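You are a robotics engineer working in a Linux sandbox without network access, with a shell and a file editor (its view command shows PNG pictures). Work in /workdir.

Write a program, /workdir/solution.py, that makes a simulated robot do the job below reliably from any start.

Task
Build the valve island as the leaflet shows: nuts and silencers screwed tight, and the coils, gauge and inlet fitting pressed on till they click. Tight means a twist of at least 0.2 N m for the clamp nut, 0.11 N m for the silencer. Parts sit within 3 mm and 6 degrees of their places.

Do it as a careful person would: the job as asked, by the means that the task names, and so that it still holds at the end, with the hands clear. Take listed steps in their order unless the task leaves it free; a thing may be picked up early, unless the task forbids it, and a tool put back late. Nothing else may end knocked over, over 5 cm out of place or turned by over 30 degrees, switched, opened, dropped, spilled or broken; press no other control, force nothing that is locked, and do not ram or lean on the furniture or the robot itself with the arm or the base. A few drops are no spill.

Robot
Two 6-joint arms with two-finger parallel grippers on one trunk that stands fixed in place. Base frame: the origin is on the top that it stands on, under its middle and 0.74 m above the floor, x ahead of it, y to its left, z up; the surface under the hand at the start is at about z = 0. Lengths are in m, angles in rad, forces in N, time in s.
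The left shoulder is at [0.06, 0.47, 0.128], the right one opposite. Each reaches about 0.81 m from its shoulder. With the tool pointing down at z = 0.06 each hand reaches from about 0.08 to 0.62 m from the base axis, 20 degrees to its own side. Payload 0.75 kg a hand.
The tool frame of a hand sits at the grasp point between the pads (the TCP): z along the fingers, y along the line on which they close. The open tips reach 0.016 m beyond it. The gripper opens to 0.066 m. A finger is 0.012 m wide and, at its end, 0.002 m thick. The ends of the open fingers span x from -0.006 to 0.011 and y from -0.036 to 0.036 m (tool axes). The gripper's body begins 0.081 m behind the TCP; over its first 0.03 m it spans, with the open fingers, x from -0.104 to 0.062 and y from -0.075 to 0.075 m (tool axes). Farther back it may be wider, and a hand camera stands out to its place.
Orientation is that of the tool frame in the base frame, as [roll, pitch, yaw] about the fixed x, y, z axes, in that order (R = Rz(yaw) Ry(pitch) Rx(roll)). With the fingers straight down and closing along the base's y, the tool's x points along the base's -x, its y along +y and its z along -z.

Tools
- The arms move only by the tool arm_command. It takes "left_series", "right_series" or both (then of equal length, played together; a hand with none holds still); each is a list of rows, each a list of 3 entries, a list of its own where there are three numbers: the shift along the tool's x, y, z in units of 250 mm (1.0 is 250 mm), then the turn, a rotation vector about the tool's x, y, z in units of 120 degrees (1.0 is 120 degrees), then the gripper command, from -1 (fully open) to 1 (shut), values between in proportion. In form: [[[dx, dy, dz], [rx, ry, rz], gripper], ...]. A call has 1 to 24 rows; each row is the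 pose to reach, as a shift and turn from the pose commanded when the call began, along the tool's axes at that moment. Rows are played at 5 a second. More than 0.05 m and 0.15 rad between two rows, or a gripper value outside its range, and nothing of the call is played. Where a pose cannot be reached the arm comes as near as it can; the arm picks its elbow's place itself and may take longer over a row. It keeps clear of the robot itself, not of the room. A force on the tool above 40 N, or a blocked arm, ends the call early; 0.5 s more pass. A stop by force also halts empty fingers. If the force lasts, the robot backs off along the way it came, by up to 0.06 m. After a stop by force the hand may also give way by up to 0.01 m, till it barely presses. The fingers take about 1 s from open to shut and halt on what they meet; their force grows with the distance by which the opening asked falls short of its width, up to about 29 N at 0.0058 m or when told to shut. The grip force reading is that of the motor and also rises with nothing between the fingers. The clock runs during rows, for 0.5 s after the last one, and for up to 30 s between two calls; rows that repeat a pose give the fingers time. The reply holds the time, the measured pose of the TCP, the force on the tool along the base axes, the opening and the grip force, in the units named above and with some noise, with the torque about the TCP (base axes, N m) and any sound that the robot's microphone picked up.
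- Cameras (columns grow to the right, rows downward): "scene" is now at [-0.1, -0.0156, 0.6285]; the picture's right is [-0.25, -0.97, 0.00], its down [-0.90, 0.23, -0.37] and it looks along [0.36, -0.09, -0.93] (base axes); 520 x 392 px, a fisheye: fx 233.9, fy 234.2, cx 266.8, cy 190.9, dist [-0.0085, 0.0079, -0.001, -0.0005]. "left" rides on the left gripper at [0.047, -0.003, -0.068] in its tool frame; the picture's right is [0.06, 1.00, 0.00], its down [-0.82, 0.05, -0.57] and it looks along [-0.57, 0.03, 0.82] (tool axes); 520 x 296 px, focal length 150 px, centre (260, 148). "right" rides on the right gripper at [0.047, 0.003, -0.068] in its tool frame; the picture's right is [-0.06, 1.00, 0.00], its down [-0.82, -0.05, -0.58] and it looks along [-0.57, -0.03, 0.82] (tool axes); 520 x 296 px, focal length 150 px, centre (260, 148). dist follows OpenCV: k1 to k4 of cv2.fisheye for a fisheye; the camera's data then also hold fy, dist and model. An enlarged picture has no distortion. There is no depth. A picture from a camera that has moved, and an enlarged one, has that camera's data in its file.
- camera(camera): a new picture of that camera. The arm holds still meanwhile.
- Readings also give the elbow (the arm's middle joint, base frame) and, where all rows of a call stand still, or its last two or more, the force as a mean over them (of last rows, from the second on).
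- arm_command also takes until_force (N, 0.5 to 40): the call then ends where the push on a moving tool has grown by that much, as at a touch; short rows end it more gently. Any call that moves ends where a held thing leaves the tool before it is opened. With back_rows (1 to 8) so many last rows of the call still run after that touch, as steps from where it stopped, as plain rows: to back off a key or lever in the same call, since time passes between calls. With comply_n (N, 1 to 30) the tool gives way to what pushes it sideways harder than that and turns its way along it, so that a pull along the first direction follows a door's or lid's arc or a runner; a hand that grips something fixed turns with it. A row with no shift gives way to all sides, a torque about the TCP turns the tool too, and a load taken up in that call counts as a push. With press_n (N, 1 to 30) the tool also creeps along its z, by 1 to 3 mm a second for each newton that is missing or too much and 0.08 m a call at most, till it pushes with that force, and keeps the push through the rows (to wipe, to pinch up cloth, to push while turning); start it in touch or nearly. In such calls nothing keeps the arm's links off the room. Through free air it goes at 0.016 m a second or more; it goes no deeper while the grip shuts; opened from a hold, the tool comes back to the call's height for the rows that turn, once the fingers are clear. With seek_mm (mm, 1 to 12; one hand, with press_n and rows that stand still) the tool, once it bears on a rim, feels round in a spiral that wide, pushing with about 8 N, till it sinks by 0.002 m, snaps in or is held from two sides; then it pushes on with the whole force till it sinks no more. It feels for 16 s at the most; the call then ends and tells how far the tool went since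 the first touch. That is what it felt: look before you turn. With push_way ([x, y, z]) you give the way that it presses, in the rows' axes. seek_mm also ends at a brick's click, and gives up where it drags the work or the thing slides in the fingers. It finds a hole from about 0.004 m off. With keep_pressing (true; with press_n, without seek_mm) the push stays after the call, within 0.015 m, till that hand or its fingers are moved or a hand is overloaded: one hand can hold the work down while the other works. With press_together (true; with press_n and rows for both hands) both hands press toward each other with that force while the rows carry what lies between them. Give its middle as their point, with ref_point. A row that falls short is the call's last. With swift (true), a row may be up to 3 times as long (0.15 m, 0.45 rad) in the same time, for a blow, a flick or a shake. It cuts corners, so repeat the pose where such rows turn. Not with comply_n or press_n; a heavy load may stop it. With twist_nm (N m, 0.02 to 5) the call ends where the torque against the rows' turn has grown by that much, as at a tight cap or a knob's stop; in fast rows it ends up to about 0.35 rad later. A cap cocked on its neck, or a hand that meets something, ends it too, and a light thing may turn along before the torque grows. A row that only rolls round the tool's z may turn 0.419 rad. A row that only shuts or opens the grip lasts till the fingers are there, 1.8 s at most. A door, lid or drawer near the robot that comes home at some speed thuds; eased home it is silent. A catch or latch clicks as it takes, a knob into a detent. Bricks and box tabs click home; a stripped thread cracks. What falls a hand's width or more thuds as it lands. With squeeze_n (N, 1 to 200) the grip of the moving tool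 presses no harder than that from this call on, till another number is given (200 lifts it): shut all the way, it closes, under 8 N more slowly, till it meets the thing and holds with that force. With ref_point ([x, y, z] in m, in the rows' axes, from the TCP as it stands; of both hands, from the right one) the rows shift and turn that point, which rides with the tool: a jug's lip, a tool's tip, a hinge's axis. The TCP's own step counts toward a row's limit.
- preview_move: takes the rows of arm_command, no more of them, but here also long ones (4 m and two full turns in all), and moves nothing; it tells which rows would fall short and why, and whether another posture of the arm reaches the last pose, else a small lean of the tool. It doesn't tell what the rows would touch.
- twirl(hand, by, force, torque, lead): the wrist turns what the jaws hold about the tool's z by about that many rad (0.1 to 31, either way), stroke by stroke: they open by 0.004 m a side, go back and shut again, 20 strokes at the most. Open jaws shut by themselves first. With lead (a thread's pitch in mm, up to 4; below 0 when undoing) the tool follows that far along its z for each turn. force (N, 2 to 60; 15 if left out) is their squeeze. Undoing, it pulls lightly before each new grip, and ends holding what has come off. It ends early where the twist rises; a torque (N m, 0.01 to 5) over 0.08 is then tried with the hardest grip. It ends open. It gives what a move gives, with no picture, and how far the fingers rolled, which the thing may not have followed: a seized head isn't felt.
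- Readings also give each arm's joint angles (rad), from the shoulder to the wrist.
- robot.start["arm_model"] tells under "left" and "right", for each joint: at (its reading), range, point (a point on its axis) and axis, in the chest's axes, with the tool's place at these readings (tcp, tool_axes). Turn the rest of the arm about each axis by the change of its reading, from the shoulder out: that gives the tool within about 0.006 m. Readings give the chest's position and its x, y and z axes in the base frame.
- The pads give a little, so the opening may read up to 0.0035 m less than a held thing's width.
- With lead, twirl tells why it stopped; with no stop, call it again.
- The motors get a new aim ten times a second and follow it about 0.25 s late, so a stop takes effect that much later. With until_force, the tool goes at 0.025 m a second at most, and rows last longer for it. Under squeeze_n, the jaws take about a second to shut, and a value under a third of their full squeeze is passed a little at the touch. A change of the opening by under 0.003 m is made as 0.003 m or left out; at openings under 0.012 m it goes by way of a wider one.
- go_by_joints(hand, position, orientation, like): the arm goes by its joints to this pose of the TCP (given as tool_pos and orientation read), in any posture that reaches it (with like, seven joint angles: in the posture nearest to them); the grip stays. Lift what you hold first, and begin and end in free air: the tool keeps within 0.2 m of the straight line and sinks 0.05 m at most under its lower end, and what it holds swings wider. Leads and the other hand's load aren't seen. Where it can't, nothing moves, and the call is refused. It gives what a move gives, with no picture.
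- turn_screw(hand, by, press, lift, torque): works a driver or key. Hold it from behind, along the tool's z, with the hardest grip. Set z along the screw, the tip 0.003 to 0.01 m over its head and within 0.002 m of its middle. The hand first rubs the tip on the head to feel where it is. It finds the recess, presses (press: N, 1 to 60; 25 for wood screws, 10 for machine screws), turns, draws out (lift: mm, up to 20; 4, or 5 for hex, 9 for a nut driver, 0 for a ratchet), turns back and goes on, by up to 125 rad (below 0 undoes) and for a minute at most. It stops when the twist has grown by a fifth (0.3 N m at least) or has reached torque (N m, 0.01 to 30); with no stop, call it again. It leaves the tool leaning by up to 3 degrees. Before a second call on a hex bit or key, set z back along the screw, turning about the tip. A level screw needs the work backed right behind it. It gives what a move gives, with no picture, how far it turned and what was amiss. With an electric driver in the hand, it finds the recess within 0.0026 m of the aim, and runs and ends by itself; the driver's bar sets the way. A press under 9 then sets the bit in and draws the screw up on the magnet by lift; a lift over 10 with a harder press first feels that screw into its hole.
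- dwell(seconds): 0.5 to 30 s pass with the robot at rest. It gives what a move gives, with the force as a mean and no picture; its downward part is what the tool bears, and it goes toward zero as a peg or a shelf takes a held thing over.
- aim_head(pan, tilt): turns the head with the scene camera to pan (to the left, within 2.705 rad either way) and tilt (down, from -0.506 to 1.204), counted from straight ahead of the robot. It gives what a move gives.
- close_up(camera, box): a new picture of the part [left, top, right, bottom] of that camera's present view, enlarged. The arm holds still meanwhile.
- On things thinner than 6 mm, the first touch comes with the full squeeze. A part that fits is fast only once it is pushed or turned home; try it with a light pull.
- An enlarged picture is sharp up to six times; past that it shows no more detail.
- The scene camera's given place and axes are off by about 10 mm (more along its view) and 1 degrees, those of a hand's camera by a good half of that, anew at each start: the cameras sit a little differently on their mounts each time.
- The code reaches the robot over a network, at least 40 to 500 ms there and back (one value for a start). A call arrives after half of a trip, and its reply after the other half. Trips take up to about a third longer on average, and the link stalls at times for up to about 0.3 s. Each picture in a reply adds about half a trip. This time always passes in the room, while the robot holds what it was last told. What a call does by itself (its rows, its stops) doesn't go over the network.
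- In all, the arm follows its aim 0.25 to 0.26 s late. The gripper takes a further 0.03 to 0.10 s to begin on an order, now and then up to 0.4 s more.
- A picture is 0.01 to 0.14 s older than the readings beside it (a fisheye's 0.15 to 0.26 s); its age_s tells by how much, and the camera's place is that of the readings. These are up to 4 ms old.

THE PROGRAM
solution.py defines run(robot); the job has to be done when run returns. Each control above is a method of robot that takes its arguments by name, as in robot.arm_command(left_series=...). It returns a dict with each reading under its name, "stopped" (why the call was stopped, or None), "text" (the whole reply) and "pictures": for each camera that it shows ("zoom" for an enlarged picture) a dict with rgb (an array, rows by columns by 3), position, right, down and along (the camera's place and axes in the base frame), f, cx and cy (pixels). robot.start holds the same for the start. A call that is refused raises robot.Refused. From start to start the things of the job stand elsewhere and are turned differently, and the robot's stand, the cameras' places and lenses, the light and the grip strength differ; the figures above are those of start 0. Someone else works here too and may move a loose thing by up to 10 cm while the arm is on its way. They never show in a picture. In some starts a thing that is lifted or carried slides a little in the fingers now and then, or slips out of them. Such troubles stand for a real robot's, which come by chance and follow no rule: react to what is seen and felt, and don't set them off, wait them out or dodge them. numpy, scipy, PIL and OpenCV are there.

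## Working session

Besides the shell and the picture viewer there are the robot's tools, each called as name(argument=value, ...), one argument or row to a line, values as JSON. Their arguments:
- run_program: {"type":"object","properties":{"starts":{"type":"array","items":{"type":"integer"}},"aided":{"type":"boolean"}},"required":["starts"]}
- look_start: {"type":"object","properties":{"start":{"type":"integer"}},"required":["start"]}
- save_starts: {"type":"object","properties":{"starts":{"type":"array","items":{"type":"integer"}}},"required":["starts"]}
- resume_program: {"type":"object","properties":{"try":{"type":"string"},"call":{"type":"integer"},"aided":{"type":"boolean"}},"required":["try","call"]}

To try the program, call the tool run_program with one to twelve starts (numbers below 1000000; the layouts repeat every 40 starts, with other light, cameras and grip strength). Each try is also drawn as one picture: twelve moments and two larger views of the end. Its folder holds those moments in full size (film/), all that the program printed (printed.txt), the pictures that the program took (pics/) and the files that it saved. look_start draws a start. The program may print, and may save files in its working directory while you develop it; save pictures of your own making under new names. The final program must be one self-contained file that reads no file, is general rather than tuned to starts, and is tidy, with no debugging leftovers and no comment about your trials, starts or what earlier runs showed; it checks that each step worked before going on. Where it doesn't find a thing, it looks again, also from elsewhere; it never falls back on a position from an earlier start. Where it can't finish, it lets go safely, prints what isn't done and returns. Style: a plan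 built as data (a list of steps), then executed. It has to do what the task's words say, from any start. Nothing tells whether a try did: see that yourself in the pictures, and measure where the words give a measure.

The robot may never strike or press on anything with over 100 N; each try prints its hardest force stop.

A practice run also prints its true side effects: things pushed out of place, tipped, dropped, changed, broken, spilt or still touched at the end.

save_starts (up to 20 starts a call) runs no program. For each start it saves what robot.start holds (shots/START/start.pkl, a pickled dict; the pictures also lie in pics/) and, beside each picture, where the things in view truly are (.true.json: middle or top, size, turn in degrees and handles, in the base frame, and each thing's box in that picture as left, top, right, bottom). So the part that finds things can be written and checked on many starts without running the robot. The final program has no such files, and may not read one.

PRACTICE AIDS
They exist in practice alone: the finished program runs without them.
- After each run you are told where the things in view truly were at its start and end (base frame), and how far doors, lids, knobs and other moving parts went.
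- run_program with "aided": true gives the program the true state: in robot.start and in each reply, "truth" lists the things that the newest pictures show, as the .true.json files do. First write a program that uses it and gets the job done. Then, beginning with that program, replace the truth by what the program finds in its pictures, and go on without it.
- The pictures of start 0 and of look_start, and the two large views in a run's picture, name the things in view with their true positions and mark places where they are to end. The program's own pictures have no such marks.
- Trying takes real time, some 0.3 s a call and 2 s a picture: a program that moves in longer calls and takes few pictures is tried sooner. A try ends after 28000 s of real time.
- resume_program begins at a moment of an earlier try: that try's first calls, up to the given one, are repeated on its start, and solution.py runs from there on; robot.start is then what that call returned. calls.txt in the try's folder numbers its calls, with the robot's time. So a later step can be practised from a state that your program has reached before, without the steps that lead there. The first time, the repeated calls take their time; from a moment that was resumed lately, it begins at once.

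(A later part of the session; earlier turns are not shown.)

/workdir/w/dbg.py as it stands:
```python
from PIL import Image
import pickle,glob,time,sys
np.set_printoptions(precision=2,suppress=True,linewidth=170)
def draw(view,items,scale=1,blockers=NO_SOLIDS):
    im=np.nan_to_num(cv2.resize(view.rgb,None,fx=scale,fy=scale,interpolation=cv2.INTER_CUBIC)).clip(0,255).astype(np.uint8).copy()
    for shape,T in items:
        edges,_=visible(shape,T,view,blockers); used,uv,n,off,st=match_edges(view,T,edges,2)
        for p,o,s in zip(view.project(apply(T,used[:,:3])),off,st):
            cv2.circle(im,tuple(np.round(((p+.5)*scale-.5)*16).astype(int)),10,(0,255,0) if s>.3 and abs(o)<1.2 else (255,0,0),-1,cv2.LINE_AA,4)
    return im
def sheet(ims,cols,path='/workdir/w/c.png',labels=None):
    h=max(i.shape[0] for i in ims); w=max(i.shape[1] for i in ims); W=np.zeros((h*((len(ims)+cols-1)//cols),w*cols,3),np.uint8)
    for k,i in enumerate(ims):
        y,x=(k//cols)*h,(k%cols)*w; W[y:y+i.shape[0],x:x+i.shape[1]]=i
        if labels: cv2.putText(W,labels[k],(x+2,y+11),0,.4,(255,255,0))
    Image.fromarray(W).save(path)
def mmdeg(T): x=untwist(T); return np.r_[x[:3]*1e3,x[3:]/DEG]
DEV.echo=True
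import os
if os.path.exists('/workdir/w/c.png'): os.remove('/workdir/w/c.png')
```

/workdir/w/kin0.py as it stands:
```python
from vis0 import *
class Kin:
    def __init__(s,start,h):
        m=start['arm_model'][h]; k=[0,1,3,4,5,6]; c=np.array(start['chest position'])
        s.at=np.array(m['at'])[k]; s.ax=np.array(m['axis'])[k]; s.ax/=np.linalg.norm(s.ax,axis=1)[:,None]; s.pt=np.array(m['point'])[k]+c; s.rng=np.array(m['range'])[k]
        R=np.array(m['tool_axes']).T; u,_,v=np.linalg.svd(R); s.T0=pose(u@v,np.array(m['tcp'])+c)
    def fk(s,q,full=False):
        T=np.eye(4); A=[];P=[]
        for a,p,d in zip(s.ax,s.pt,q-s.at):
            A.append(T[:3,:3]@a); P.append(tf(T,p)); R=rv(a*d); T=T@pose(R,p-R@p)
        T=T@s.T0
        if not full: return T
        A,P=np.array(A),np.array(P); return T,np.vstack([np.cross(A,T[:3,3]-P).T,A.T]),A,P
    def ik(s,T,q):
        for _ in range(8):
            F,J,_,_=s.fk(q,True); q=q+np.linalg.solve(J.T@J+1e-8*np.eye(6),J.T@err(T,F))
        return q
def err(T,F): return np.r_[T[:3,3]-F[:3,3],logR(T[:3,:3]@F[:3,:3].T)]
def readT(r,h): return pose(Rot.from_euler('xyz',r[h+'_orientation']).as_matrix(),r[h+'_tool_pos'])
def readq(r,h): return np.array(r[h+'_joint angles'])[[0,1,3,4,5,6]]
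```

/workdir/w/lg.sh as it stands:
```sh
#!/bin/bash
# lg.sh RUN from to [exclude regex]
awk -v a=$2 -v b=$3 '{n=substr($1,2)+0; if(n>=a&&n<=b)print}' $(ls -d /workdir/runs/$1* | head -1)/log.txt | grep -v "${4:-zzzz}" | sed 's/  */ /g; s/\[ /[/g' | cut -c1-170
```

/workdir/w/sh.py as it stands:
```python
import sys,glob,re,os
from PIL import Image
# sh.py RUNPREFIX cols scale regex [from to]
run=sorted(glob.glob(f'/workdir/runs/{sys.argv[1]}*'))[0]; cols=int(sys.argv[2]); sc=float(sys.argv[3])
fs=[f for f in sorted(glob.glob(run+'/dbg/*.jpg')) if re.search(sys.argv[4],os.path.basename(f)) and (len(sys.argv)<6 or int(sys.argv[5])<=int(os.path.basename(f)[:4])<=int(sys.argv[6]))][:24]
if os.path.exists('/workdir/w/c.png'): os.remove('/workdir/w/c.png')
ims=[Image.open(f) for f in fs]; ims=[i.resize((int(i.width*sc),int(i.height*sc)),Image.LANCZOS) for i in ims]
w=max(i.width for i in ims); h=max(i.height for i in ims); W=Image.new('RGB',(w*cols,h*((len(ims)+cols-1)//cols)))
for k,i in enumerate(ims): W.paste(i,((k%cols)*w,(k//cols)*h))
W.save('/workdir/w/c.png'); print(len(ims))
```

```bash
cd /workdir; w/lg.sh 018 360 900 'turned\|\] back\|tighten\|calibrated\|saved' | cut -c1-150
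```

```text
[360 739s] lowered to -1.5 [-0.24 0.26 -0.53 -0.04 0.03 0.09] [0.5, 2.0, 1.2]
[364 744s] island 0.71 1757.97 [0.92 0.33 -0.75] [-0.29 -0.03 -0.09]
[364 744s] part red valve 0.85 [0.73 0.61 -2.75] low 34.22
[364 744s] RESULT red valve 0.85 [-0.27 0.98 -3.25 -0.3 0.38 0.15]
[364 744s] hop blue valve right cost 0.44 legs 1 slant 0.0 checked 5 [333.62 -72.05 0.76 0.82 -1.29 -31.17] -> [259.11 -74.44 38.38 -0. -0. -90.98]
[366 748s] part blue valve 0.81 [1.72 -0.47 -4.32] low -4.79
[366 748s] hop blue valve right cost 0.41 legs 1 slant 0.0 checked 5 [335.12 -71.69 1.24 2.37 -0.37 -31.12] -> [259.11 -74.44 38.38 -0. -0. -90.98]
[368 753s] at grasp [-0.14 -0.11 0.33 0.03 -0. 0.23]
[369 754s] gripped 23.4 24.0 32.8
[371 759s] held 0.84 [-0.46 0.08 -2.41] [0.41 3.69 0.43]
[371 759s] island 0.72 1227.41 [0.35 -0.07 -1.28] [-0.22 0.13 -0.2 ]
[371 759s] off [0.99 -1.16 33.68 -3.39 -0.4 -0.25]
[376 768s] settled 4 [0.02 0.23 10.45 -0.2 0.19 -0.04]
[377 768s] held 0.79 [0.1 -0. 1.27] [-0.4 -0.88 -0.25]
[377 768s] island 0.7 886.82 [0.55 -0.45 -1.02] [-0.35 -0.18 -0.27]
[377 768s] off [0.01 1. 8.79 0.41 0.73 0.3 ]
[378 771s] settled 0 [0.47 -0.33 11.34 -0.05 0.14 0.13]
[379 772s] lowered to 5.3 [-0.41 0.59 7.13 0.07 0.13 0.1 ] [-0.1, 0.5, 1.6]
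[380 774s] lowered to -1.5 [-0.58 0.29 0.65 -0.03 0.01 0.16] [-0.7, -0.1, 1.4]
[384 779s] island 0.66 1808.48 [0.05 -0.05 -0.91] [-0.08 -0.1 -0.12]
[384 779s] part blue valve 0.9 [0.55 -0.57 -3.48] low 34.46
[384 779s] RESULT blue valve 0.9 [0.28 1.26 -2.95 -0.14 -0.09 -0.14]
[384 779s] hop silver valve right cost 4.0 legs 1 slant 30.0 checked 3 [167.3 174.99 0.28 0.23 0.8 -74.32] -> [258.43 -114.44 38.38 -0. -0. -90.98]
[387 787s] part silver valve 0.95 [5.16 2.91 -5.08] low -5.31
[387 787s] hop silver valve right cost 5.04 legs 1 slant 30.0 checked 3 [172.32 177.32 0.51 -0.99 0.25 -74.57] -> [258.43 -114.44 38.38 -0. -0. -90.98
[390 794s] at grasp [1.66 1.13 -1.8 -0.03 0.24 -0.25]
[391 795s] at grasp [-3.05 1.9 1.59 -0.28 -0.36 0.42]
[392 797s] gripped 57.6 58.0 32.6
[394 802s] held 0.81 [1.18 -0.26 -1.17] [-0.61 -0.61 0.38]
[394 802s] island 0.91 335.12 [2.14 -1.19 -1.05] [-0.4 -0.5 -0.35]
[394 802s] off [1.38 -2.21 33.38 -0.44 -0.01 -0.56]
[399 811s] settled 4 [-0.61 0.01 11.82 0.16 0.18 0.01]
[400 811s] held 0.82 [0.03 0.14 -0.4 ] [0.12 -0.33 0. ]
[400 811s] island 0.93 492.73 [1.99 -1.7 -1.47] [-0.62 -0.46 -0.32]
[400 811s] off [0.52 1.16 12.59 0.26 0.08 -0.03]
[404 817s] settled 4 [-0.08 0.49 12.1 0.11 0.19 0.02]
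[405 819s] lowered to 5.3 [-2.76 1.06 11.94 0.05 0.96 -0.62] [-0.7, -3.8, 11.1]
[406 821s] lowered to 2.3 [-4.44 1.82 11.76 0.21 1.64 -0.8 ] [-0.4, -2.6, 12.9]
[407 838s] > arm_command {'press_n': 8, 'seek_mm': 4} the right tool went since the first touch: [0.0071, -0.0078, -0.0008]
[408 839s] > arm_command {'until_force': 1} stopped in row 2 (right hand): the force on the tool changed by as much as was asked
[408 839s] pushed 1 [-0.1, -0.9, -0.4] [268.79 -126.69 67.13]
[409 841s] lowered to 2.3 [0.25 10.05 10.91 0.91 1.08 -1.14] [-0.6, -7.3, 13.8]
[411 844s] held 0.82 [0.1 0.06 -0.48] [0.27 -1.74 -0.01]
[411 844s] island 0.93 499.56 [2.1 -1.49 -1.65] [-0.62 -0.4 -0.29]
[411 844s] off [4.36 0.63 24.69 -0.2 -2. -0.17]
[414 851s] settled 2 [-0.06 0.57 11.58 -0.06 0.06 0.09]
[415 851s] held 0.86 [0.18 -0.09 -0.06] [0.12 0.17 0.32]
[415 851s] island 0.9 488.6 [2.04 -1.64 -1.52] [-0.68 -0.5 -0.35]
[415 851s] off [0.68 1.3 11.59 -0.35 0.33 -0.11]
[419 857s] settled 4 [0.29 1.17 12.8 -0.11 0.05 -0.25]
[420 859s] lowered to 5.3 [0.49 -1.07 4.31 -0.18 -0.27 -0.07] [0.5, 0.6, 1.0]
[421 861s] lowered to -1.5 [-0.34 -1.27 -0.03 -0.41 0. -0.19] [-0.8, -2.5, 9.0]
[425 865s] island 0.76 1132.87 [2.19 -1.17 -0.84] [-0.57 -0.24 -0.27]
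[425 865s] part silver valve 0.81 [1.4 -0.31 -0.97] low 34.37
[425 865s] RESULT silver valve 0.81 [1.23 -1.05 -1.67 -2.31 -1.85 0.75]
[425 865s] hop clamp bar left cost 0.75 legs 1 slant 0.0 checked 2 [402.15 132.82 1.45 -0.38 -1.29 76.32] -> [245.45 -54.21 70.38 0. 0. 89.02]
[429 877s] part clamp bar 0.94 [-0.01 9.4 -0.3 ] low -2.32
[429 877s] hop clamp bar left cost 0.78 legs 1 slant 0.0 checked 2 [402.1 142. 3.46 -2.21 0.77 76.14] -> [245.45 -54.21 70.38 0. 0. 89.02]
[431 881s] at grasp [0.94 -0.03 -0.31 0.26 -0.07 -0.05]
[432 883s] gripped 17.5 18.0 33.3
[435 888s] held 0.71 [0.04 -0.03 0.47] [0.48 -0.04 -0.67]
[435 888s] island 0.73 961.57 [-0.29 0.27 -1.46] [-0.27 0.22 -0.08]
[435 888s] off [1.7 -1.65 35.37 0.33 -1.05 0.8 ]
[440 898s] settled 4 [-0.32 0.28 24.94 -0.02 0.18 0.12]
[441 898s] held 0.72 [0.31 -0.05 -0.84] [0.06 -0.18 0.21]
[441 898s] island 0.73 972.74 [0.47 0.27 -0.88] [-0.45 0.7 0.07]
[441 898s] off [0.3 0.98 25.25 -0.49 0.06 -0.25]
[443 901s] settled 2 [-0.53 -0.22 25.91 -0.12 0.56 0.01]
[444 904s] lowered to 17.0 [-0.66 -0.06 24.21 -0.12 0.67 0.03] [0.3, 1.2, 10.7]
[445 905s] lowered to 14.0 [-1.21 -0.32 24.37 -0.11 0.85 0.09] [-0.6, 1.4, 14.5]
[446 922s] > arm_command {'press_n': 8, 'seek_mm': 4} the left tool went since the first touch: [-0.0027, -0.0007, -0.0006]
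[447 924s] > arm_command {'until_force': 1} stopped in row 3 (left hand): the force on the tool changed by as much as was asked
[447 924s] pushed 1 [1.7, -6.2, 5.0] [244.67 -16.92 109.02]
[448 926s] lowered to 14.0 [-2.12 1.7 23.67 -0.06 0.77 0.72] [0.1, -1.5, 16.9]
[450 928s] held 0.72 [0.04 0.08 0.27] [0.55 -0.32 0.17]
[450 928s] island 0.74 940.35 [0.23 0.06 -1.25] [-0.24 0.62 -0. ]
[450 928s] off [1.94 -0.16 34.74 0.77 -0. -0.1 ]
[455 937s] settled 4 [0.27 -0.77 22.69 -0.08 -0.33 0.28]
[456 937s] held 0.71 [-0.02 -0.13 -1.06] [0.36 -1.16 0.1 ]
[456 937s] island 0.72 944.5 [0.29 0.45 -1.26] [-0.37 0.42 0.08]
[456 937s] off [-0.15 -1.12 24.38 0.44 0.68 0.08]
[460 943s] settled 4 [-0.48 -0.46 24.65 -0.13 0.67 -0. ]
[461 945s] lowered to 17.0 [-0.34 -0.37 24.63 -0.52 0.58 -0.09] [1.9, -1.2, 15.8]
[462 947s] lowered to 14.0 [-0.43 -0.43 24.79 -0.51 0.86 -0.01] [2.0, 0.2, 16.4]
[463 964s] > arm_command {'press_n': 8, 'seek_mm': 4} the left tool went since the first touch: [-0.0011, 0.0014, -0.0007]
[464 965s] > arm_command {'until_force': 1} stopped in row 2 (left hand): the force on the tool changed by as much as was asked
[464 965s] pushed 1 [-3.5, 7.7, -3.6] [245.37 -13.21 108.5 ]
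[465 967s] lowered to 14.0 [-0.24 0.38 23.77 -0.21 0.49 0.56] [-3.0, 5.5, 15.4]
[467 969s] held 0.73 [0.13 0.05 -0.37] [0.27 -0.44 0.03]
[467 969s] island 0.74 875.36 [0.19 0.42 -1.36] [-0.26 0.41 -0.02]
[467 969s] off [1.02 -0.13 34.44 0.52 -0.14 0.01]
[472 978s] settled 4 [0.03 -0.5 23.42 0.23 -0.23 0.27]
[473 978s] held 0.72 [-0.04 0. -0.59] [0.27 -0.95 0.06]
[473 978s] island 0.71 846.22 [0.18 0.46 -1.15] [-0.3 0.34 0.02]
[473 978s] off [0.05 -0.8 24.51 0.54 0.62 0.12]
[474 980s] settled 1 [-0.07 -0.45 24.13 -0.33 0.32 -0.05]
[475 982s] lowered to 17.0 [-0.11 -0.44 24.34 -0.22 0.43 -0.03] [-0.4, 1.6, 13.1]
[476 984s] lowered to 14.0 [-0.14 -0.35 24.34 -0.21 0.54 -0.02] [0.7, 0.8, 19.9]
[477 996s] > arm_command {'press_n': 8, 'seek_mm': 4} the left tool went since the first touch: [-0.0109, 0.0011, -0.0007]
[478 998s] > arm_command {'until_force': 1} stopped in row 4 (left hand): the force on the tool changed by as much as was asked
[478 998s] pushed 1 [1.6, -6.0, 4.9] [235.53 -14.04 107.28]
[479 1000s] lowered to 14.0 [-2.95 7.67 24.04 -0.06 0.82 -0.56] [-5.6, 10.0, 11.5]
[481 1002s] held 0.72 [0.13 -0.01 -0.2 ] [0.49 0. 0.02]
[481 1002s] SETBACK the clamp bar does not go in
[482 1005s] hop clamp bar left cost 8.95 legs 1 slant 3.75 checked 2 [402.1 142. 3.46 -2.21 0.77 76.14] -> [245.45 -54.21 70.38 0. 0. 89.02]
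[485 1008s] held 0.72 [-0.01 -0.04 0.12] [0.36 -0.11 0.01]
[485 1008s] island 0.72 857.18 [-0.05 0.04 -1.69] [-0.32 0.39 -0.06]
[485 1008s] off [0.26 0.46 38.84 0.11 -0.55 0.14]
[487 1013s] settled 1 [-0.13 0.82 25.86 0.18 0.24 -0.01]
[488 1013s] held 0.73 [-0.14 -0.05 -0.95] [0.09 0.54 0.06]
[488 1013s] island 0.72 842.69 [0.34 0.42 -1.64] [-0.18 0.43 0.02]
[488 1013s] off [-0.72 0.64 26.41 0.21 -0.22 -0.13]
[491 1018s] settled 3 [-0.04 -0.29 27.08 -0.1 -0.15 -0.03]
[492 1020s] lowered to 17.0 [-0.96 -0.43 25.6 -0.25 0.66 -0.09] [0.9, -1.4, 8.0]
[493 1022s] lowered to 14.0 [-1.57 -0.46 25.86 -0.23 1.07 -0.07] [1.6, -2.5, 13.4]
[494 1039s] > arm_command {'press_n': 8, 'seek_mm': 4} the left tool went since the first touch: [0.0011, 0.0008, -0.0005]
[495 1040s] > arm_command {'until_force': 1} stopped in row 3 (left hand): the force on the tool changed by as much as was asked
[495 1040s] pushed 1 [2.1, -5.9, 5.2] [247.67 -16.05 107.13]
[496 1042s] lowered to 14.0 [-0.97 -2.02 25.53 -0.56 1.17 1.11] [-3.1, 10.2, 10.2]
[498 1044s] held 0.72 [0.17 0.03 -0.21] [0.5 -0.13 -0.02]
[498 1044s] island 0.71 845.96 [0.23 0.11 -1.55] [-0.16 0.32 -0.03]
[498 1044s] off [1.56 0.6 34.62 0.86 -0.46 0.08]
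[503 1053s] settled 4 [-0.17 1.07 25.05 -0.06 0.02 -0.2 ]
[504 1053s] held 0.71 [-0.12 0.06 -0.29] [0.21 -0.34 0.09]
[504 1053s] island 0.73 827.9 [0.09 0.73 -1.45] [-0.25 0.27 -0.03]
[504 1053s] off [-0.49 0.34 25.53 0.15 0.23 -0.28]
[504 1053s] settled 0 [-0.49 0.34 25.53 0.15 0.23 -0.28]
[505 1055s] lowered to 17.0 [-1.12 -0.01 25.2 -0.22 0.46 -0.21] [-1.1, 2.7, 12.9]
[506 1057s] lowered to 14.0 [-1.2 -0.03 25.36 -0.16 0.75 -0.18] [-0.5, -0.5, 17.6]
[507 1074s] > arm_command {'press_n': 8, 'seek_mm': 4} the left tool went since the first touch: [0.0037, -0.0003, -0.0006]
[508 1075s] > arm_command {'until_force': 1} stopped in row 2 (left hand): the force on the tool changed by as much as was asked
[508 1075s] pushed 1 [2.3, -7.4, 4.9] [249.82 -16.57 106.31]
[509 1077s] lowered to 14.0 [-1.39 -4.78 24.93 -0.59 1.08 1.28] [2.8, -4.9, 16.8]
[511 1080s] held 0.73 [0.21 -0.01 -0.58] [1. 0.26 -0.1 ]
[511 1080s] island 0.72 837.06 [0.05 0.32 -1.66] [-0.14 0.28 -0.05]
[511 1080s] off [2.13 0.25 35.72 1.32 -0.78 0.06]
[516 1088s] settled 4 [0.05 1.12 24.84 0.19 0.28 -0.29]
[517 1088s] held 0.72 [-0.16 -0.12 -0.66] [0.13 -0.19 0.07]
[517 1088s] island 0.73 812.73 [-0.18 0.36 -1.49] [-0.21 0.31 -0.01]
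[517 1088s] off [0.02 0.76 25.33 0.25 0.37 -0.35]
[521 1095s] settled 4 [0.13 0.76 25.5 -0.07 0.29 -0.04]
[522 1097s] lowered to 17.0 [-0.18 0.6 25.54 -0.23 0.36 -0. ] [-1.2, -0.2, 13.9]
[523 1099s] lowered to 14.0 [-0.21 0.68 25.91 -0.28 0.88 -0.14] [-0.3, 2.0, 15.5]
[524 1114s] > arm_command {'press_n': 8, 'seek_mm': 4} the left tool went since the first touch: [-0.014, 0.0002, -0.0202] | stopped in row 2 (left ha
[525 1115s] > arm_command {'until_force': 1} stopped in row 3 (left hand): the force on the tool changed by as much as was asked
[525 1115s] pushed 1 [1.2, -5.9, 3.8] [231.24 -15.48 85.69]
[526 1117s] lowered to -1.5 [-2. 10.26 5.42 0.32 0.39 1.7 ] [-8.4, 13.3, 9.4]
[527 1119s] lowered to -4.0 [-2.33 10.4 5.52 0.31 0.51 1.48] [-5.7, 2.5, 18.4]
[528 1122s] lowered to -7.0 [-2.78 10.72 6.07 0.2 0.69 1.42] [-6.5, 6.2, 18.0]
[529 1124s] > arm_command {'until_force': 12} stopped in row 8 (left hand): the force on the tool changed by as much as was asked
[529 1124s] pushed 12 [-0.2, 0.9, 2.8] [234.71 -20.16 81.52]
[533 1129s] island 0.72 1498.45 [-0.29 -0.12 -1.26] [-0.16 -0.14 0.02]
[533 1129s] part clamp bar 0.57 [-9.57 32.27 9.08] low 71.09
[533 1129s] RESULT clamp bar 0.57 [-27.73 -15.59 13.56 64.35 1.81 -1.15]
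[533 1129s] hop clamp nut left cost 0.3 legs 1 slant 0.0 checked 3 [155.45 39.56 0.06 0.13 -0.42 21.34] -> [247.02 37.78 80.38 0. 0. 119.02]
[535 1135s] part clamp nut 0.84 [-13.81 0.34 2.12] low -1.34
[535 1135s] hop clamp nut left cost 13.12 legs 2 slant 30.0 checked 37 [147. 40.82 5.91 -4.77 -47.4 29.67] -> [120. 100. -0. 0. 0. -60.]
[537 1140s] part clamp nut 0.9 [0.23 -0.79 -1.29] low -1.34
[537 1140s] hop clamp nut left cost 10.68 legs 2 slant 30.0 checked 18 [147.27 40.03 6. -5.27 -47.75 30.49] -> [120. 100. -0. 0. 0. -60.]
[539 1145s] at grasp [0.95 -0.17 -0.18 -0.04 0.1 0.08]
[540 1146s] gripped 23.8 25.1 33.1
[543 1153s] held 0.9 [-0.74 0.08 -0.87] [0.55 -3.48 -4.87]
[544 1156s] lowered to -2.5 [2.02 -0.27 -0.44 -0.09 -0.51 -0.01] [-0.3, 7.4, 5.2]
[546 1159s] hop clamp nut left cost 0.25 legs 1 slant 0.0 checked 2 [120.78 98.12 -0.44 -0.35 -0.42 -60.01] -> [247.02 37.78 80.38 0. 0. 59.02]
[548 1163s] part clamp nut 0.83 [0.42 -0.52 0.96] low 0.35
[548 1163s] hop clamp nut left cost 0.3 legs 1 slant 0.0 checked 2 [121.11 97.5 -0.33 -1.35 -0.17 -59.44] -> [247.02 37.78 80.38 0. 0. 59.02]
[551 1169s] at grasp [0.52 -0.43 -0.23 0.12 0.17 0.19]
[552 1170s] gripped 23.1 25.1 32.7
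[555 1178s] held 0.82 [-0.9 -0.2 1.32] [0.21 1.04 -2.88]
[555 1178s] island 0.61 841.51 [-0.44 -0.51 -1.14] [-0.34 0.43 0.05]
[555 1178s] off [1. -1.32 32.02 -0.21 0.59 -0. ]
[556 1181s] settled 0 [-0.29 0.56 13.78 0.17 -0.13 0.38]
[557 1181s] held 0.84 [-0.04 -0.07 0.08] [-0.28 0.09 -0.67]
[557 1181s] island 0.59 689.84 [-0.07 -0.51 -1.14] [-0.28 0.53 0.02]
[557 1181s] off [-0.63 0.21 13.76 0.28 -0.09 -0. ]
[557 1181s] settled 0 [-0.63 0.21 13.76 0.28 -0.09 -0. ]
[558 1184s] lowered to 7.0 [-0.06 1.21 5.56 0.42 -0.18 -0.19] [0.3, -2.8, 8.4]
[559 1184s] held 0.82 [-0. 0.03 0.09] [0.3 -0.68 -0.54]
[559 1184s] island 0.57 695.49 [0.21 -0.55 -1.37] [-0.31 1.08 0.11]
[559 1184s] off [-0.22 1.11 5.93 -0.65 -1. 0. ]
[561 1189s] pulled -0.01 [0.8, -0.2, -20.8]
[597 1258s] > arm_command {'twist_nm': 0.2} stopped in row 4 (left hand): the torque grew by the amount asked
[607 1269s] island 0.58 1160.27 [-0.49 -0.48 -0.51] [-0.26 0.42 -0.02]
[607 1269s] part clamp nut 0.92 [2.42 1.46 -0.05] low 78.39
[607 1269s] RESULT clamp nut 0.92 [-0.14 -0.17 -1.34 0.88 1.17 4.5 ]
[607 1269s] hop clamp nut right cost 0.87 legs 1 slant 0.0 checked 2 [374.63 -7.47 0.09 0.46 0.5 27.68] -> [243.88 -146.19 80.38 0. 0. 149.02]
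[611 1281s] part clamp nut 0.83 [1.39 -1.05 -0.08] low -0.13
[611 1281s] hop clamp nut right cost 0.75 legs 1 slant 0.0 checked 2 [376.12 -8.43 0.15 0.99 -0.38 24.71] -> [243.88 -146.19 80.38 0. 0. 149.02]
[614 1287s] at grasp [-0.34 -0.96 1.89 0.11 -0. 0.21]
[615 1289s] gripped 25.0 25.1 33.2
[618 1296s] held 0.89 [-1.2 -0.04 1.21] [0.37 0.8 -0.33]
[618 1296s] island 0.69 957.14 [-0.35 -0.15 -1.14] [-0.29 0.33 0.08]
[618 1296s] off [-0.92 1.42 31.4 -1.53 1.23 0. ]
[623 1306s] settled 4 [-1.86 0.47 13.7 -0.13 0.17 -0.09]
[624 1306s] held 0.87 [-0.01 -0.01 0.02] [0.13 0.14 0.15]
[624 1306s] island 0.76 779.96 [-0.45 -0.42 -1.14] [-0.32 0.22 0.02]
[624 1306s] off [-2.48 1.18 13.74 -0.32 0.3 0. ]
[628 1312s] settled 4 [-0.6 -0.28 16.13 -0.72 -0.12 -0.02]
[629 1314s] lowered to 7.0 [0.87 0.27 6.8 -0.16 0.04 0.19] [-0.3, 3.4, 3.3]
[630 1314s] held 0.82 [-0.04 -0.01 0.27] [0.62 0.29 0.55]
[630 1314s] island 0.76 806.41 [-0.43 -0.39 -1.05] [-0.27 0.32 -0.01]
[630 1314s] off [0.32 0.8 5.34 -0.83 0.44 -0. ]
[632 1320s] pulled 0.78 [2.7, 4.2, -21.3]
[668 1389s] > arm_command {'twist_nm': 0.2} stopped in row 4 (right hand): the torque grew by the amount asked
[676 1398s] island 0.63 1358.73 [-0.79 0.19 -1.58] [-0.41 0.27 -0.09]
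[676 1398s] part clamp nut 0.91 [3.33 -0.94 0.29] low 78.1
[676 1398s] RESULT clamp nut 0.91 [0.69 -0.57 -0.63 -0.25 0.45 0.23]
[676 1398s] hop coil right cost 0.49 legs 1 slant 0.0 checked 2 [425.83 -124.08 0.2 0.38 -0.69 4.58] -> [275.47 5.29 70.38 0. 0. 89.02]
[679 1408s] part coil 0.9 [1.85 -2.83 -4.28] low -4.26
[679 1408s] hop coil right cost 0.48 legs 1 slant 0.0 checked 2 [427.39 -126.94 0.18 0.35 0.57 8.76] -> [275.47 5.29 70.38 0. 0. 89.02]
[682 1414s] at grasp [0.54 -1.58 0.78 0.27 -0.11 -0.01]
[683 1416s] gripped 22.0 23.0 33.8
[686 1422s] held 0.74 [-0.04 -0.1 1.1 ] [-0.67 3.62 -1.08]
[686 1422s] island 0.6 507.41 [1. 0.05 -2.9 ] [0.3 -0.15 0.05]
[686 1422s] off [-2.6 3.09 41.03 0.5 4.54 1.32]
[687 1426s] settled 0 [-0.16 -0.09 23.8 0.08 0.07 0.05]
[688 1426s] held 0.75 [-0.03 -0.02 0.06] [0.14 0.02 0.35]
[688 1426s] island 0.62 580.07 [1.03 -0.31 -2.63] [0.57 -0.21 0.04]
[688 1426s] off [-0.38 0.17 23.3 0. 0.49 -0.36]
[689 1428s] settled 1 [0.55 0.07 23.84 0.34 0.17 -0.28]
[690 1429s] lowered to 18.0 [1.13 -0.52 21.44 0.21 -0.13 0.02] [3.6, 8.7, 0.0]
[691 1431s] lowered to 15.0 [1.46 -0.35 17.71 -0.03 -0.35 0. ] [3.7, 9.5, 1.7]
[692 1433s] lowered to -1.0 [1.08 -0.97 2.58 -0.35 -0.62 -0.06] [0.0, 1.7, 1.6]
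[693 1435s] > arm_command {'until_force': 22} heard: snap | stopped in row 7 (right hand): the force on the tool changed by as much as was asked
[693 1435s] pushed 22 [-2.1, -4.9, -1.2] [276.29 5.97 88.8 ]
[697 1440s] island 0.62 1025.76 [1.14 -0.13 -1.98] [0.28 -0.21 0.01]
[697 1440s] part coil 0.84 [-0.17 -0.08 -2.84] low 63.39
[697 1440s] RESULT coil 0.84 [-2.49 -0.06 -4.75 -0.06 0.93 0.02]
[697 1440s] hop coil right cost 10.12 legs 2 slant 15.0 checked 26 [487.61 -186.61 0.43 -0.62 -1.51 38.65] -> [90. -100. -0. 0. 0. 90.]
[700 1446s] part coil 0.93 [2.35 -4. -3.54] low -3.22
[700 1446s] hop coil right cost 10.56 legs 2 slant 30.0 checked 23 [489.68 -190.64 0.1 -0.31 -0.27 36.31] -> [160. -30. -0. 0. 0. 60.]
[702 1452s] at grasp [-2.93 -0.42 -1.17 0.21 -0.37 -0.3 ]
[703 1453s] at grasp [-1.14 1.98 -0.39 -0.55 -0.37 -0.06]
[704 1454s] gripped 21.8 23.0 33.1
[707 1460s] held 0.78 [-2.48 -0.1 -2.13] [-0.02 1.7 0.27]
[708 1465s] lowered to -2.5 [1.28 -1.7 -1.01 -0.06 -0.28 -0.29] [1.3, 0.9, 2.5]
[710 1468s] hop coil right cost 0.08 legs 1 slant 0.0 checked 2 [162.12 -29.74 -1.01 0.1 -0.28 59.71] -> [274.79 -34.7 70.38 0. 0. 89.02]
[712 1472s] part coil 0.89 [-0.74 -0.77 -4.12] low -5.28
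[712 1472s] hop coil right cost 0.11 legs 1 slant 0.0 checked 2 [161.39 -30.67 -0.93 -0.58 0.02 59.78] -> [274.79 -34.7 70.38 0. 0. 89.02]
[715 1478s] at grasp [-1.32 0. -8.49 -0.1 -0.61 -0.65]
[716 1480s] at grasp [-1.92 0.62 -8.63 -0.38 -0.79 -0.76]
[716 1480s] SETBACK the fingers did not get down beside the coil
[717 1482s] hop coil right cost 0.43 legs 1 slant 0.0 checked 5 [161.39 -30.67 -0.93 -0.58 0.02 59.78] -> [274.79 -34.7 70.38 0. 0. 179.02]
[720 1488s] part coil 0.84 [0.91 -1.57 -3.12] low -4.29
[720 1488s] hop coil right cost 0.54 legs 1 slant 0.0 checked 3 [162.06 -32.16 -0.85 0.31 0.84 60.19] -> [274.79 -34.7 70.38 0. 0. 179.02]
[722 1493s] at grasp [-0.33 1.66 -7.03 -0.38 0.1 -0.33]
[723 1494s] at grasp [-0.16 2.11 -7.11 -0.9 0.15 -0.26]
[723 1494s] SETBACK the fingers did not get down beside the coil
[724 1497s] hop coil right cost 0.67 legs 1 slant 0.0 checked 11 [162.06 -32.16 -0.85 0.31 0.84 60.19] -> [274.79 -34.7 70.38 -0. -0. -90.98]
[729 1512s] part coil 0.89 [-1.37 -0.83 -4.65] low -5.75
[729 1512s] hop coil right cost 0.59 legs 1 slant 0.0 checked 2 [160.91 -32.74 -0.83 0.8 -0.65 60.05] -> [274.79 -34.7 70.38 -0. -0. -90.98]
[732 1518s] at grasp [2.69 0.7 -1.54 -0.17 0.26 0.51]
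[733 1519s] at grasp [2.21 0.88 -1.15 -0.11 0.39 0.23]
[734 1521s] gripped 21.8 23.0 32.8
[738 1531s] held 0.73 [2.84 -0.11 -3.24] [0.35 -0.56 0.65]
[738 1531s] island 0.58 506.96 [-0.05 -1.56 3.23] [0.08 0.19 -0.12]
[738 1531s] off [2.21 -1.73 38.08 -0.09 -0.12 -0.53]
[743 1541s] settled 4 [-0.55 -0.49 24.69 -0.13 0.1 0.1 ]
[744 1541s] held 0.74 [-0.33 -0.06 0.75] [-0.61 0.49 0.26]
[744 1541s] island 0.56 587.16 [-0.02 -1.29 1.34] [0.23 -0.09 -0.1 ]
[744 1541s] off [0.24 -0.51 25.82 -0.91 -0.61 -0.15]
[745 1544s] settled 1 [0.22 -0.37 23.18 -0.09 -0.28 -0. ]
[746 1546s] lowered to 18.0 [-0.74 0.47 18.37 0.1 0.24 -0.02] [0.4, 1.6, 2.0]
[747 1548s] lowered to -1.0 [-4.87 1.32 16.94 1.05 2.24 -0.06] [-1.0, 0.5, 21.7]
[748 1549s] > arm_command {'until_force': 22} stopped in row 7 (right hand): the force on the tool passed its limit at 40 N (the readings are from aft
[748 1549s] pushed 22 [-1.9, -4.1, -4.2] [275.51 -32.14 97.67]
[749 1552s] > arm_command {'until_force': 30} stopped in row 9 (right hand): the force on the tool changed by as much as was asked
[749 1552s] pushed 30 [-2.2, -8.5, -1.2] [275.89 -30.71 88.76]
[750 1554s] > arm_command {'until_force': 34} stopped in row 6 (right hand): the force on the tool changed by as much as was asked
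[750 1554s] pushed 34 [-1.5, -5.2, -2.2] [275.59 -31.81 86.96]
[751 1556s] pulled 2.49 [2.0, 3.2, -2.4]
[756 1561s] island 0.52 1132.88 [0.75 -0.43 -1.84] [0.15 0.04 -0.04]
[756 1561s] part coil 0.84 [-0.51 -2.17 -4.75] low 63.97
[756 1561s] RESULT coil 0.84 [-2.32 0.29 -4.24 0.4 1.23 -6.86]
[756 1561s] hop coil right cost 0.17 legs 1 slant 0.0 checked 2 [305.17 -434.98 0.27 -0.93 -0.7 43.75] -> [274.1 -74.7 70.38 0. 0. 179.02]
[760 1570s] part coil 0.9 [-1.98 -6.91 -3.58] low -3.56
[760 1570s] hop coil right cost 0.19 legs 1 slant 0.0 checked 2 [303.04 -441.54 0.26 0.76 -0.65 44.18] -> [274.1 -74.7 70.38 0. 0. 179.02]
[763 1576s] at grasp [-0.31 -0.03 0.13 0.07 -0.05 0.09]
[764 1577s] gripped 21.8 23.0 33.2
[768 1585s] held 0.71 [0.68 0.01 -1.23] [-0.17 -0.36 -0.32]
[768 1585s] island 0.58 524.48 [0.07 -0.18 -2.97] [-0.38 0.4 0.11]
[768 1585s] off [1.05 2.5 42.88 0.06 0.05 0.29]
[769 1589s] settled 0 [-0.45 0.09 26.87 0.02 -0.05 -0.13]
[770 1589s] held 0.74 [0.16 -0.04 -0.34] [1.57 -0.08 1.15]
[770 1589s] island 0.57 613.68 [0. -0.72 0.31] [-0.76 0.31 -0.15]
[770 1589s] off [-0.92 0.9 23.76 -0.34 1.46 -1.06]
[774 1596s] settled 4 [-0.49 -0.34 24.67 -0.22 0.04 0. ]
[775 1598s] lowered to 18.0 [-0.3 -0.39 18.55 -0.15 0.16 -0.11] [0.6, 1.6, 2.5]
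[776 1600s] lowered to -1.0 [-0.06 -0.63 -1.75 -0.06 0.09 -0.22] [-1.7, -2.3, 1.1]
[777 1601s] > arm_command {'until_force': 22} heard: snap | stopped in row 6 (right hand): the force on the tool changed by as much as was asked
[777 1601s] pushed 22 [-0.5, -3.1, 0.6] [274.95 -71.63 86.99]
[781 1606s] island 0.52 1195.18 [0.37 0.45 -3.07] [0.1 0.05 -0.03]
[781 1606s] part coil 0.72 [-0.29 0.12 -3.43] low 62.97
[781 1606s] RESULT coil 0.72 [-1.58 -0.27 -4.04 -1.24 0.09 1.22]
[781 1606s] hop coil right cost 0.15 legs 1 slant 0.0 checked 2 [461.85 -466.01 0.19 0.76 -0.08 29.9 ] -> [273.42 -114.69 70.38 0. 0. 89.02]
[784 1613s] part coil 0.89 [0.91 -9.55 -2.39] low -2.24
[784 1613s] hop coil right cost 0.09 legs 1 slant 0.0 checked 2 [462.75 -475.73 0.04 0. 0.17 21.45] -> [273.42 -114.69 70.38 0. 0. 89.02]
[786 1618s] at grasp [0.35 0.37 0.98 -0.02 0.38 0.25]
[787 1619s] gripped 22.0 23.0 33.4
[790 1625s] held 0.71 [0.98 -0.31 -2.97] [1.13 -0.51 0.91]
[790 1625s] island 0.63 455.91 [-1.16 -0.28 -1.05] [0.28 -0.19 0.21]
[790 1625s] off [-2.36 0.55 41.56 -0.79 0.7 -0.95]
[791 1628s] settled 0 [-0.16 0.3 23.68 -0.03 0.03 0.15]
[792 1628s] held 0.7 [-0.48 0.22 1.26] [-1.84 0.5 -1.25]
[792 1628s] island 0.64 574.62 [-0.74 -0.68 -0.87] [0.41 0.05 0.13]
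[792 1628s] off [-0.39 1.54 21.85 1.57 0.68 1.47]
[794 1633s] settled 1 [-0.01 -0.29 25.81 0. 0.11 0.2 ]
[795 1635s] lowered to 18.0 [1.93 -0.3 18.71 -0.14 -0.26 0.01] [0.4, 1.3, 3.7]
[796 1637s] lowered to -1.0 [2.14 -0.65 -0.38 -0.08 -0.23 -0.04] [-0.6, 0.9, 3.4]
[797 1638s] > arm_command {'until_force': 22} heard: snap | stopped in row 5 (right hand): the force on the tool changed by as much as was asked
[797 1638s] pushed 22 [-0.9, -2.0, -0.6] [272.71 -114.42 86.37]
[801 1643s] island 0.55 1027.83 [-0.78 -0.06 -1.14] [0.63 -0.17 -0.02]
[801 1643s] part coil 0.8 [-0.17 0.77 -3.07] low 63.94
[801 1643s] RESULT coil 0.8 [-1.03 0.21 -5.25 0.11 -0.66 -1.63]
[801 1643s] hop gauge right cost 9.76 legs 2 slant 0.0 checked 172 [378.27 -257.24 0.05 0.02 -0.79 10.6 ] -> [110. -50. -0. 0. 0. 90.]
[803 1651s] part gauge 0.95 [-0.98 -3.35 -0.67] low -0.64
[803 1651s] hop gauge right cost 9.8 legs 2 slant 0.0 checked 99 [377.12 -260.63 0.02 -0.02 -0.23 -14.54] -> [110. -50. -0. 0. 0. 90.]
[805 1658s] at grasp [0.81 -0.47 4.53 0.39 0.35 0.21]
[806 1659s] gripped 29.4 32.0 33.1
[810 1668s] held 0.76 [0.46 0.32 -2.21] [-1.52 0.15 5.94]
[811 1670s] lowered to -2.5 [1.45 -1.12 -1.13 -0.27 -0.27 -0.01] [0.8, 0.8, 1.4]
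[813 1674s] hop gauge left cost 0.72 legs 1 slant 0.0 checked 34 [111.12 -48.55 -1.13 0.01 -0.42 89.99] -> [242.69 83.36 20.38 0. 0. 134.02]
[818 1687s] part gauge 0.89 [-0.78 -3.11 -0.72] low -1.88
[818 1687s] hop gauge left cost 0.72 legs 1 slant 0.0 checked 4 [110.38 -51.64 -1.12 -0.01 -0.55 89.17] -> [242.69 83.36 20.38 0. 0. 134.02]
[821 1693s] at grasp [-0.44 0.33 -1.91 -0.21 -0.09 0.2 ]
[822 1694s] at grasp [-0.2 -1.36 -0.17 0.19 -0.07 0.05]
[823 1696s] gripped 30.6 32.0 33.3
[825 1700s] held 0.81 [-0.51 -0. -0.8 ] [-0.2 -0.28 -2.71]
[825 1700s] island 0.77 95.35 [-1.56 0.37 -1.12] [0.07 -0.18 0.1 ]
[825 1700s] off [-1.43 -2.01 33.69 0.48 -0.16 1.09]
[829 1707s] settled 3 [-0.26 0.5 14.19 0.07 0.15 0.08]
[830 1707s] held 0.8 [0.28 0.01 -0.4 ] [-0.16 -0.36 6.03]
[830 1707s] island 0.84 56.56 [-1.93 0.49 -0.21] [-0.1 0.1 0.26]
[830 1707s] off [-0.35 0.14 13.6 -0.42 0.58 -0.06]
[830 1707s] settled 0 [-0.35 0.14 13.6 -0.42 0.58 -0.06]
[831 1709s] lowered to 7.0 [-0.41 0.88 10.01 0.04 0.23 -0.12] [-0.7, 0.5, 9.9]
[832 1711s] lowered to 4.0 [-0.44 0.64 9.83 0.15 0.22 -0.06] [-1.1, 3.7, 15.4]
[833 1714s] > arm_command {'press_n': 8, 'seek_mm': 4} the left tool went since the first touch: [0.0004, 0.0005, -0.0096] | stopped in row 2 (left ha
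[834 1716s] > arm_command {'until_force': 1} stopped in row 4 (left hand): the force on the tool changed by as much as was asked
[834 1716s] pushed 1 [0.4, 0.9, 1.9] [241.35 83.85 57.37]
[835 1717s] lowered to -1.0 [-0.76 0.13 0.18 -0.05 0.25 -0.17] [-2.5, 7.0, 6.1]
[836 1718s] > arm_command {'until_force': 22} heard: snap | stopped in row 5 (left hand): the force on the tool changed by as much as was asked
[836 1718s] pushed 22 [-1.0, 1.9, -5.6] [241.2 83.77 56.2 ]
[840 1723s] island 0.64 555.33 [-2.01 -0.1 -0.6 ] [-0.52 -0.2 0.34]
[840 1723s] part gauge 0.86 [0.31 -0.37 -1.02] low 18.17
[840 1723s] RESULT gauge 0.86 [-0.68 -0.62 -1.57 -0.54 -0.04 -0.71]
[840 1723s] hop inlet fitting right cost 9.32 legs 2 slant 45.0 checked 45 [502.06 -254.38 7.32 -91.12 -42.78 78.4 ] -> [238.01 -191.6 21.38 0. 0. -75
[844 1736s] part inlet fitting 0.83 [-2.18 -6.79 -0.43] low -0.55
[844 1736s] hop inlet fitting right cost 9.24 legs 2 slant 45.0 checked 36 [499.81 -261.43 7.05 -92.48 -38.2 81.72] -> [238.01 -191.6 21.38 0. 0. -75.
[847 1744s] at grasp [-1.66 0.11 -0.15 -0.16 -0.18 0.29]
[848 1745s] at grasp [-0.41 -0.34 0.13 -0.16 -0.01 0.01]
[849 1746s] gripped 13.8 14.0 32.4
[852 1755s] held 0.8 [-0.08 -0.29 -0.39] [-0.82 1.11 1.3 ]
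[852 1755s] island 0.67 214.03 [-2.52 -4.63 -2.71] [-0.85 0.61 -0.41]
[852 1755s] off [-0.2 3.91 34.36 2.72 -0.17 -0. ]
[857 1765s] settled 4 [0.13 0.53 13.85 0.15 0.3 0.04]
[858 1765s] held 0.79 [-0.02 -0.16 -0.16] [-0.55 -0.03 1.08]
[858 1765s] island 0.58 266.16 [-2.49 -4.12 -2.49] [-0.76 0.62 -0.41]
[858 1765s] off [1.54 -0.19 13.4 0.39 0.45 -0. ]
[862 1773s] settled 4 [-0.91 -0.27 12.52 0.15 0.75 0.26]
[863 1774s] lowered to 6.0 [-1.09 -0.22 6.52 0.05 -0.15 0.46] [-0.7, -2.2, 2.1]
[865 1778s] hop inlet fitting right cost 0.1 legs 1 slant 0.0 checked 4 [235.17 -194.6 25.39 -1.12 -0.16 -78.33] -> [238.01 -191.6 21.38 0. 0. -60.98]
[867 1783s] part inlet fitting 0.76 [0.59 -0.42 2.04] low 27.36
[867 1783s] hop inlet fitting right cost 0.1 legs 1 slant 0.0 checked 3 [235.81 -195.22 25.42 -1.55 -0.83 -80.42] -> [238.01 -191.6 21.38 0. 0. -60.98
[869 1788s] at grasp [-0.16 0.63 0.42 -0.1 0.17 -0.29]
[870 1789s] gripped 13.7 14.0 33.1
[872 1793s] held 0.79 [-1.08 -0.03 2.85] [-0.44 -0.12 -1.07]
[872 1793s] island 0.64 229.71 [-1.25 -0.89 -1.36] [0.44 0.4 -0.06]
[872 1793s] off [-0.85 0.75 28.25 -0.59 -0.35 0.91]
[877 1802s] settled 4 [-1.14 -0.8 14.43 0.07 0.18 0.19]
[878 1802s] held 0.79 [-0.91 -0.1 1.15] [1.32 -3.59 0.13]
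[878 1802s] island 0.7 197.82 [-1.22 -0.86 -1.16] [0.26 0.28 -0.11]
[878 1802s] off [-2.28 0.64 13.4 3.02 2.75 0.14]
[880 1808s] settled 2 [0.18 -0.3 14.3 -0.05 0.25 -0.04]
[881 1810s] lowered to 6.0 [-0.8 1.69 13.07 0.41 0.22 -0.04] [-2.9, -4.1, 17.3]
[882 1812s] lowered to 3.0 [-2.05 2.29 12.37 0.74 0.42 0.13] [-1.5, -3.3, 23.1]
[883 1820s] > arm_command {'press_n': 8, 'seek_mm': 4} the right tool went since the first touch: [-0.0004, -0.0014, -0.0108] | stopped in row 2 (righ
[884 1821s] > arm_command {'until_force': 1} stopped in row 3 (right hand): the force on the tool changed by as much as was asked
[884 1821s] pushed 1 [0.4, -0.2, 3.5] [237.49 -192.54 58.35]
[885 1823s] lowered to -1.0 [-1.09 1.06 1.38 0.3 0.17 -0.14] [-0.8, -1.6, 10.7]
[886 1824s] > arm_command {'until_force': 22} heard: snap | stopped in row 4 (right hand): the force on the tool passed its limit at 46 N (the reading
[886 1824s] pushed 22 [0.0, 0.4, 1.1] [236.86 -193.17 56.91]
[890 1829s] island 0.7 380.66 [-1.56 -0.5 -1.51] [0.52 0.53 -0.04]
[890 1829s] part inlet fitting 0.71 [-0.49 -1.71 3.83] low 24.1
[890 1829s] RESULT inlet fitting 0.71 [-0.14 -1.17 4.27 0.04 -0.49 3.26]
```

```bash
cd /workdir; python3 w/sh.py 018 3 1.2 'coil|held' 676 702; ls runs/018_start1/pics | head -5; ls runs/018_start1/pics | wc -l; cat w/lib.py; cat w/cal6.py | head -60
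```

```text
5
238_zoom.json
238_zoom.png
241_zoom.json
241_zoom.png
247_zoom.json
200
import glob
for _f in sorted(glob.glob('/workdir/src/[1-9]*.py'))+['/workdir/w/dbg.py']: exec(compile(open(_f).read(),_f,'exec'))
import sys; sys.path.insert(0,'w')
from kin0 import *; from ba import ba; from vis0 import sweep
import pickle
from PIL import Image
L={e['tag']:e for e in pickle.load(open('runs/007_start15/log.pkl','rb'))}
G_=lambda d:type('g',(),d)
def valve(d): g=G_(d); return Shape().box(0,0,g.a,g.b,0,g.h,step=2.1).cyl(0,g.sy,g.r,g.h,g.H-g.ch,step=2.1,n=16).ring(0,g.sy,g.H,g.rt,n=16).done()
def coil(d): g=G_(d); return Shape().box(0,0,g.a,g.a,0,g.h,step=2.1).ring(0,0,g.h,g.r1,n=20).ring(0,0,g.h,g.r2,n=16).done()
def nut(d): g=G_(d); return Shape().ngon(0,0,g.R,12,g.z0,15,step=2.1).ring(0,0,15,g.r,n=16).done()
def gauge(d): g=G_(d); return Shape().cyl(0,0,g.R,g.z0,g.H,n=40,step=2.1).ring(0,0,g.H+g.dz,g.r,n=40).cyl(0,0,g.rs,0,g.z0,n=16,step=2.1).done()
def fit(d): g=G_(d); return Shape().cyl(0,0,g.rs,0,g.z1,n=12,step=1.3).ngon(0,0,g.R,6,g.z1,g.z2,step=1.3).cyl(0,0,g.rb,g.z2,g.z3,n=20,step=1.3,top=False).cyl(0,0,g.rc,g.z3,g.H,n=24,step=1.3).ring(0,0,g.H,g.ri).done()
def sil(d): g=G_(d); return Shape().cyl(0,0,g.r0,0,g.z0,r1=g.r1,step=1.3,top=False).cyl(0,0,g.rs,g.z0,g.z1,n=12,step=1.3,top=False,bottom=False).ngon(0,0,g.R,6,g.z1,g.z2,step=1.3).cyl(0,0,g.rb,g.z2,g.z3,n=20,step=1.3,top=False).cyl(0,0,g.rb,g.z3,g.H,r1=g.rt,n=24,step=1.3,bottom=False).done()
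def seal(d):
    g=G_(d); s=Shape().box(0,0,g.a,g.b,0,g.h,step=2.1)
    for y in(-1,0,1): s.ring(0,y*g.p,g.h,g.r)
    for y in(-1,1): s.ring(0,y*g.P,g.h,g.R,n=16)
    return s.done()
def holder(d):
    g=G_(d); s=Shape().box(0,0,200,g.b,0,g.h,step=4.1)
    for x,r in((-1.5,g.r1),(-.5,g.r1),(.5,g.r2),(1.5,g.r3)): s.ring(x*g.p,0,g.h,r,n=16)
    for y in(-1,1): s.box(0,y*g.ty,g.ta,g.tb,0,g.th,step=3.1)
    return s.done()
up=lambda p,n,per:[pose(rv([0,0,a]),p) for a in np.arange(n)*per/n]
lie=lambda p,l,yaws:[pose(rv([0,0,a])@rv([0,np.pi/2,0])@rv([0,0,np.pi/2]),p)@pose(None,[0,0,-l/2]) for a in yaws]
S=dict(
 valve=(valve,dict(a=24,b=58,h=32,sy=15,r=4.2,H=55,ch=1.5,rt=3),['b'],[pose(rv([0,0,.558]),[.363,-.131,0])]),
 coil=(coil,dict(a=23,h=26,r1=7.3,r2=4.5),['a'],up([.361,.102,0],18,np.pi/2)),
 nut=(nut,dict(R=13,z0=3,r=3.3),['R'],up([.06,-.102,0],6,np.pi/6)),
 gauge=(gauge,dict(R=16,z0=20,H=36,r=14.5,dz=0,rs=4),['R'],up([.355,.325,0],1,1)),
 fit=(fit,dict(rs=4,z1=12,R=9,z2=21,rb=7.5,z3=31,rc=8.3,H=34,ri=4),['H'],lie([.425,.155,.008],.034,np.radians(np.arange(110,160,5)))),
 sil=(sil,dict(r0=3.5,r1=4.2,z0=3,rs=4.8,z1=9,R=11,z2=17,rb=9,z3=43,H=47,rt=6),['R'],lie([.143,-.06,.0095],.047,np.radians(np.arange(0,360,6)))),
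 seal=(seal,dict(a=24,b=56,h=6,p=10,r=2.5,P=21,R=3.3),['b'],[pose(rv([0,0,np.pi/2]),[.22,-.293,.014])]),
 holder=(holder,dict(b=36,h=20,r1=5,r2=4,r3=4,p=50,ty=30,ta=22,tb=24,th=3),[],[pose(rv([0,0,np.pi/2]),[.22,.265,0])]))
ims=[]
for name in sys.argv[1:]:
    build,d,fix,Ts=S[name]; G=[]
    for k in range(5):
        if f'{name}{k}z' not in L: continue
        v=View(L[f'{name}{k}z']['pic']); sh=build(d)
        c=sweep(v,sh,[pose(None,(inv(v.T)@T)[:3,3]*s)@inv(v.T)@T for T in Ts for s in(-.1,-.05,0,.05,.1)],40,k=4)
        T,q,n=max((refine(v,sh,T,(8,6,4,3,3)) for s,T in c),key=lambda r:r[1]); G.append(dict(T=T,views=[(v,None)]))
    print(name,end=' '); d=ba(build,d,[k for k in d if k not in fix],G,reaches=(10,8,8,6,6,5,4,3,3,2,2))
    print('   dist',[np.round((g['views'][0][0].T@g['T'])[:3,3]*1e3) for g in G])
    row=[draw(g['views'][0][0],[(build(d),g['T'])],1)[:,70:450] for g in G[:4]]; ims.append(np.hstack(row+[row[0]*0]*(4-len(row))))
Image.fromarray(np.vstack(ims)).save('w/a.png')
```

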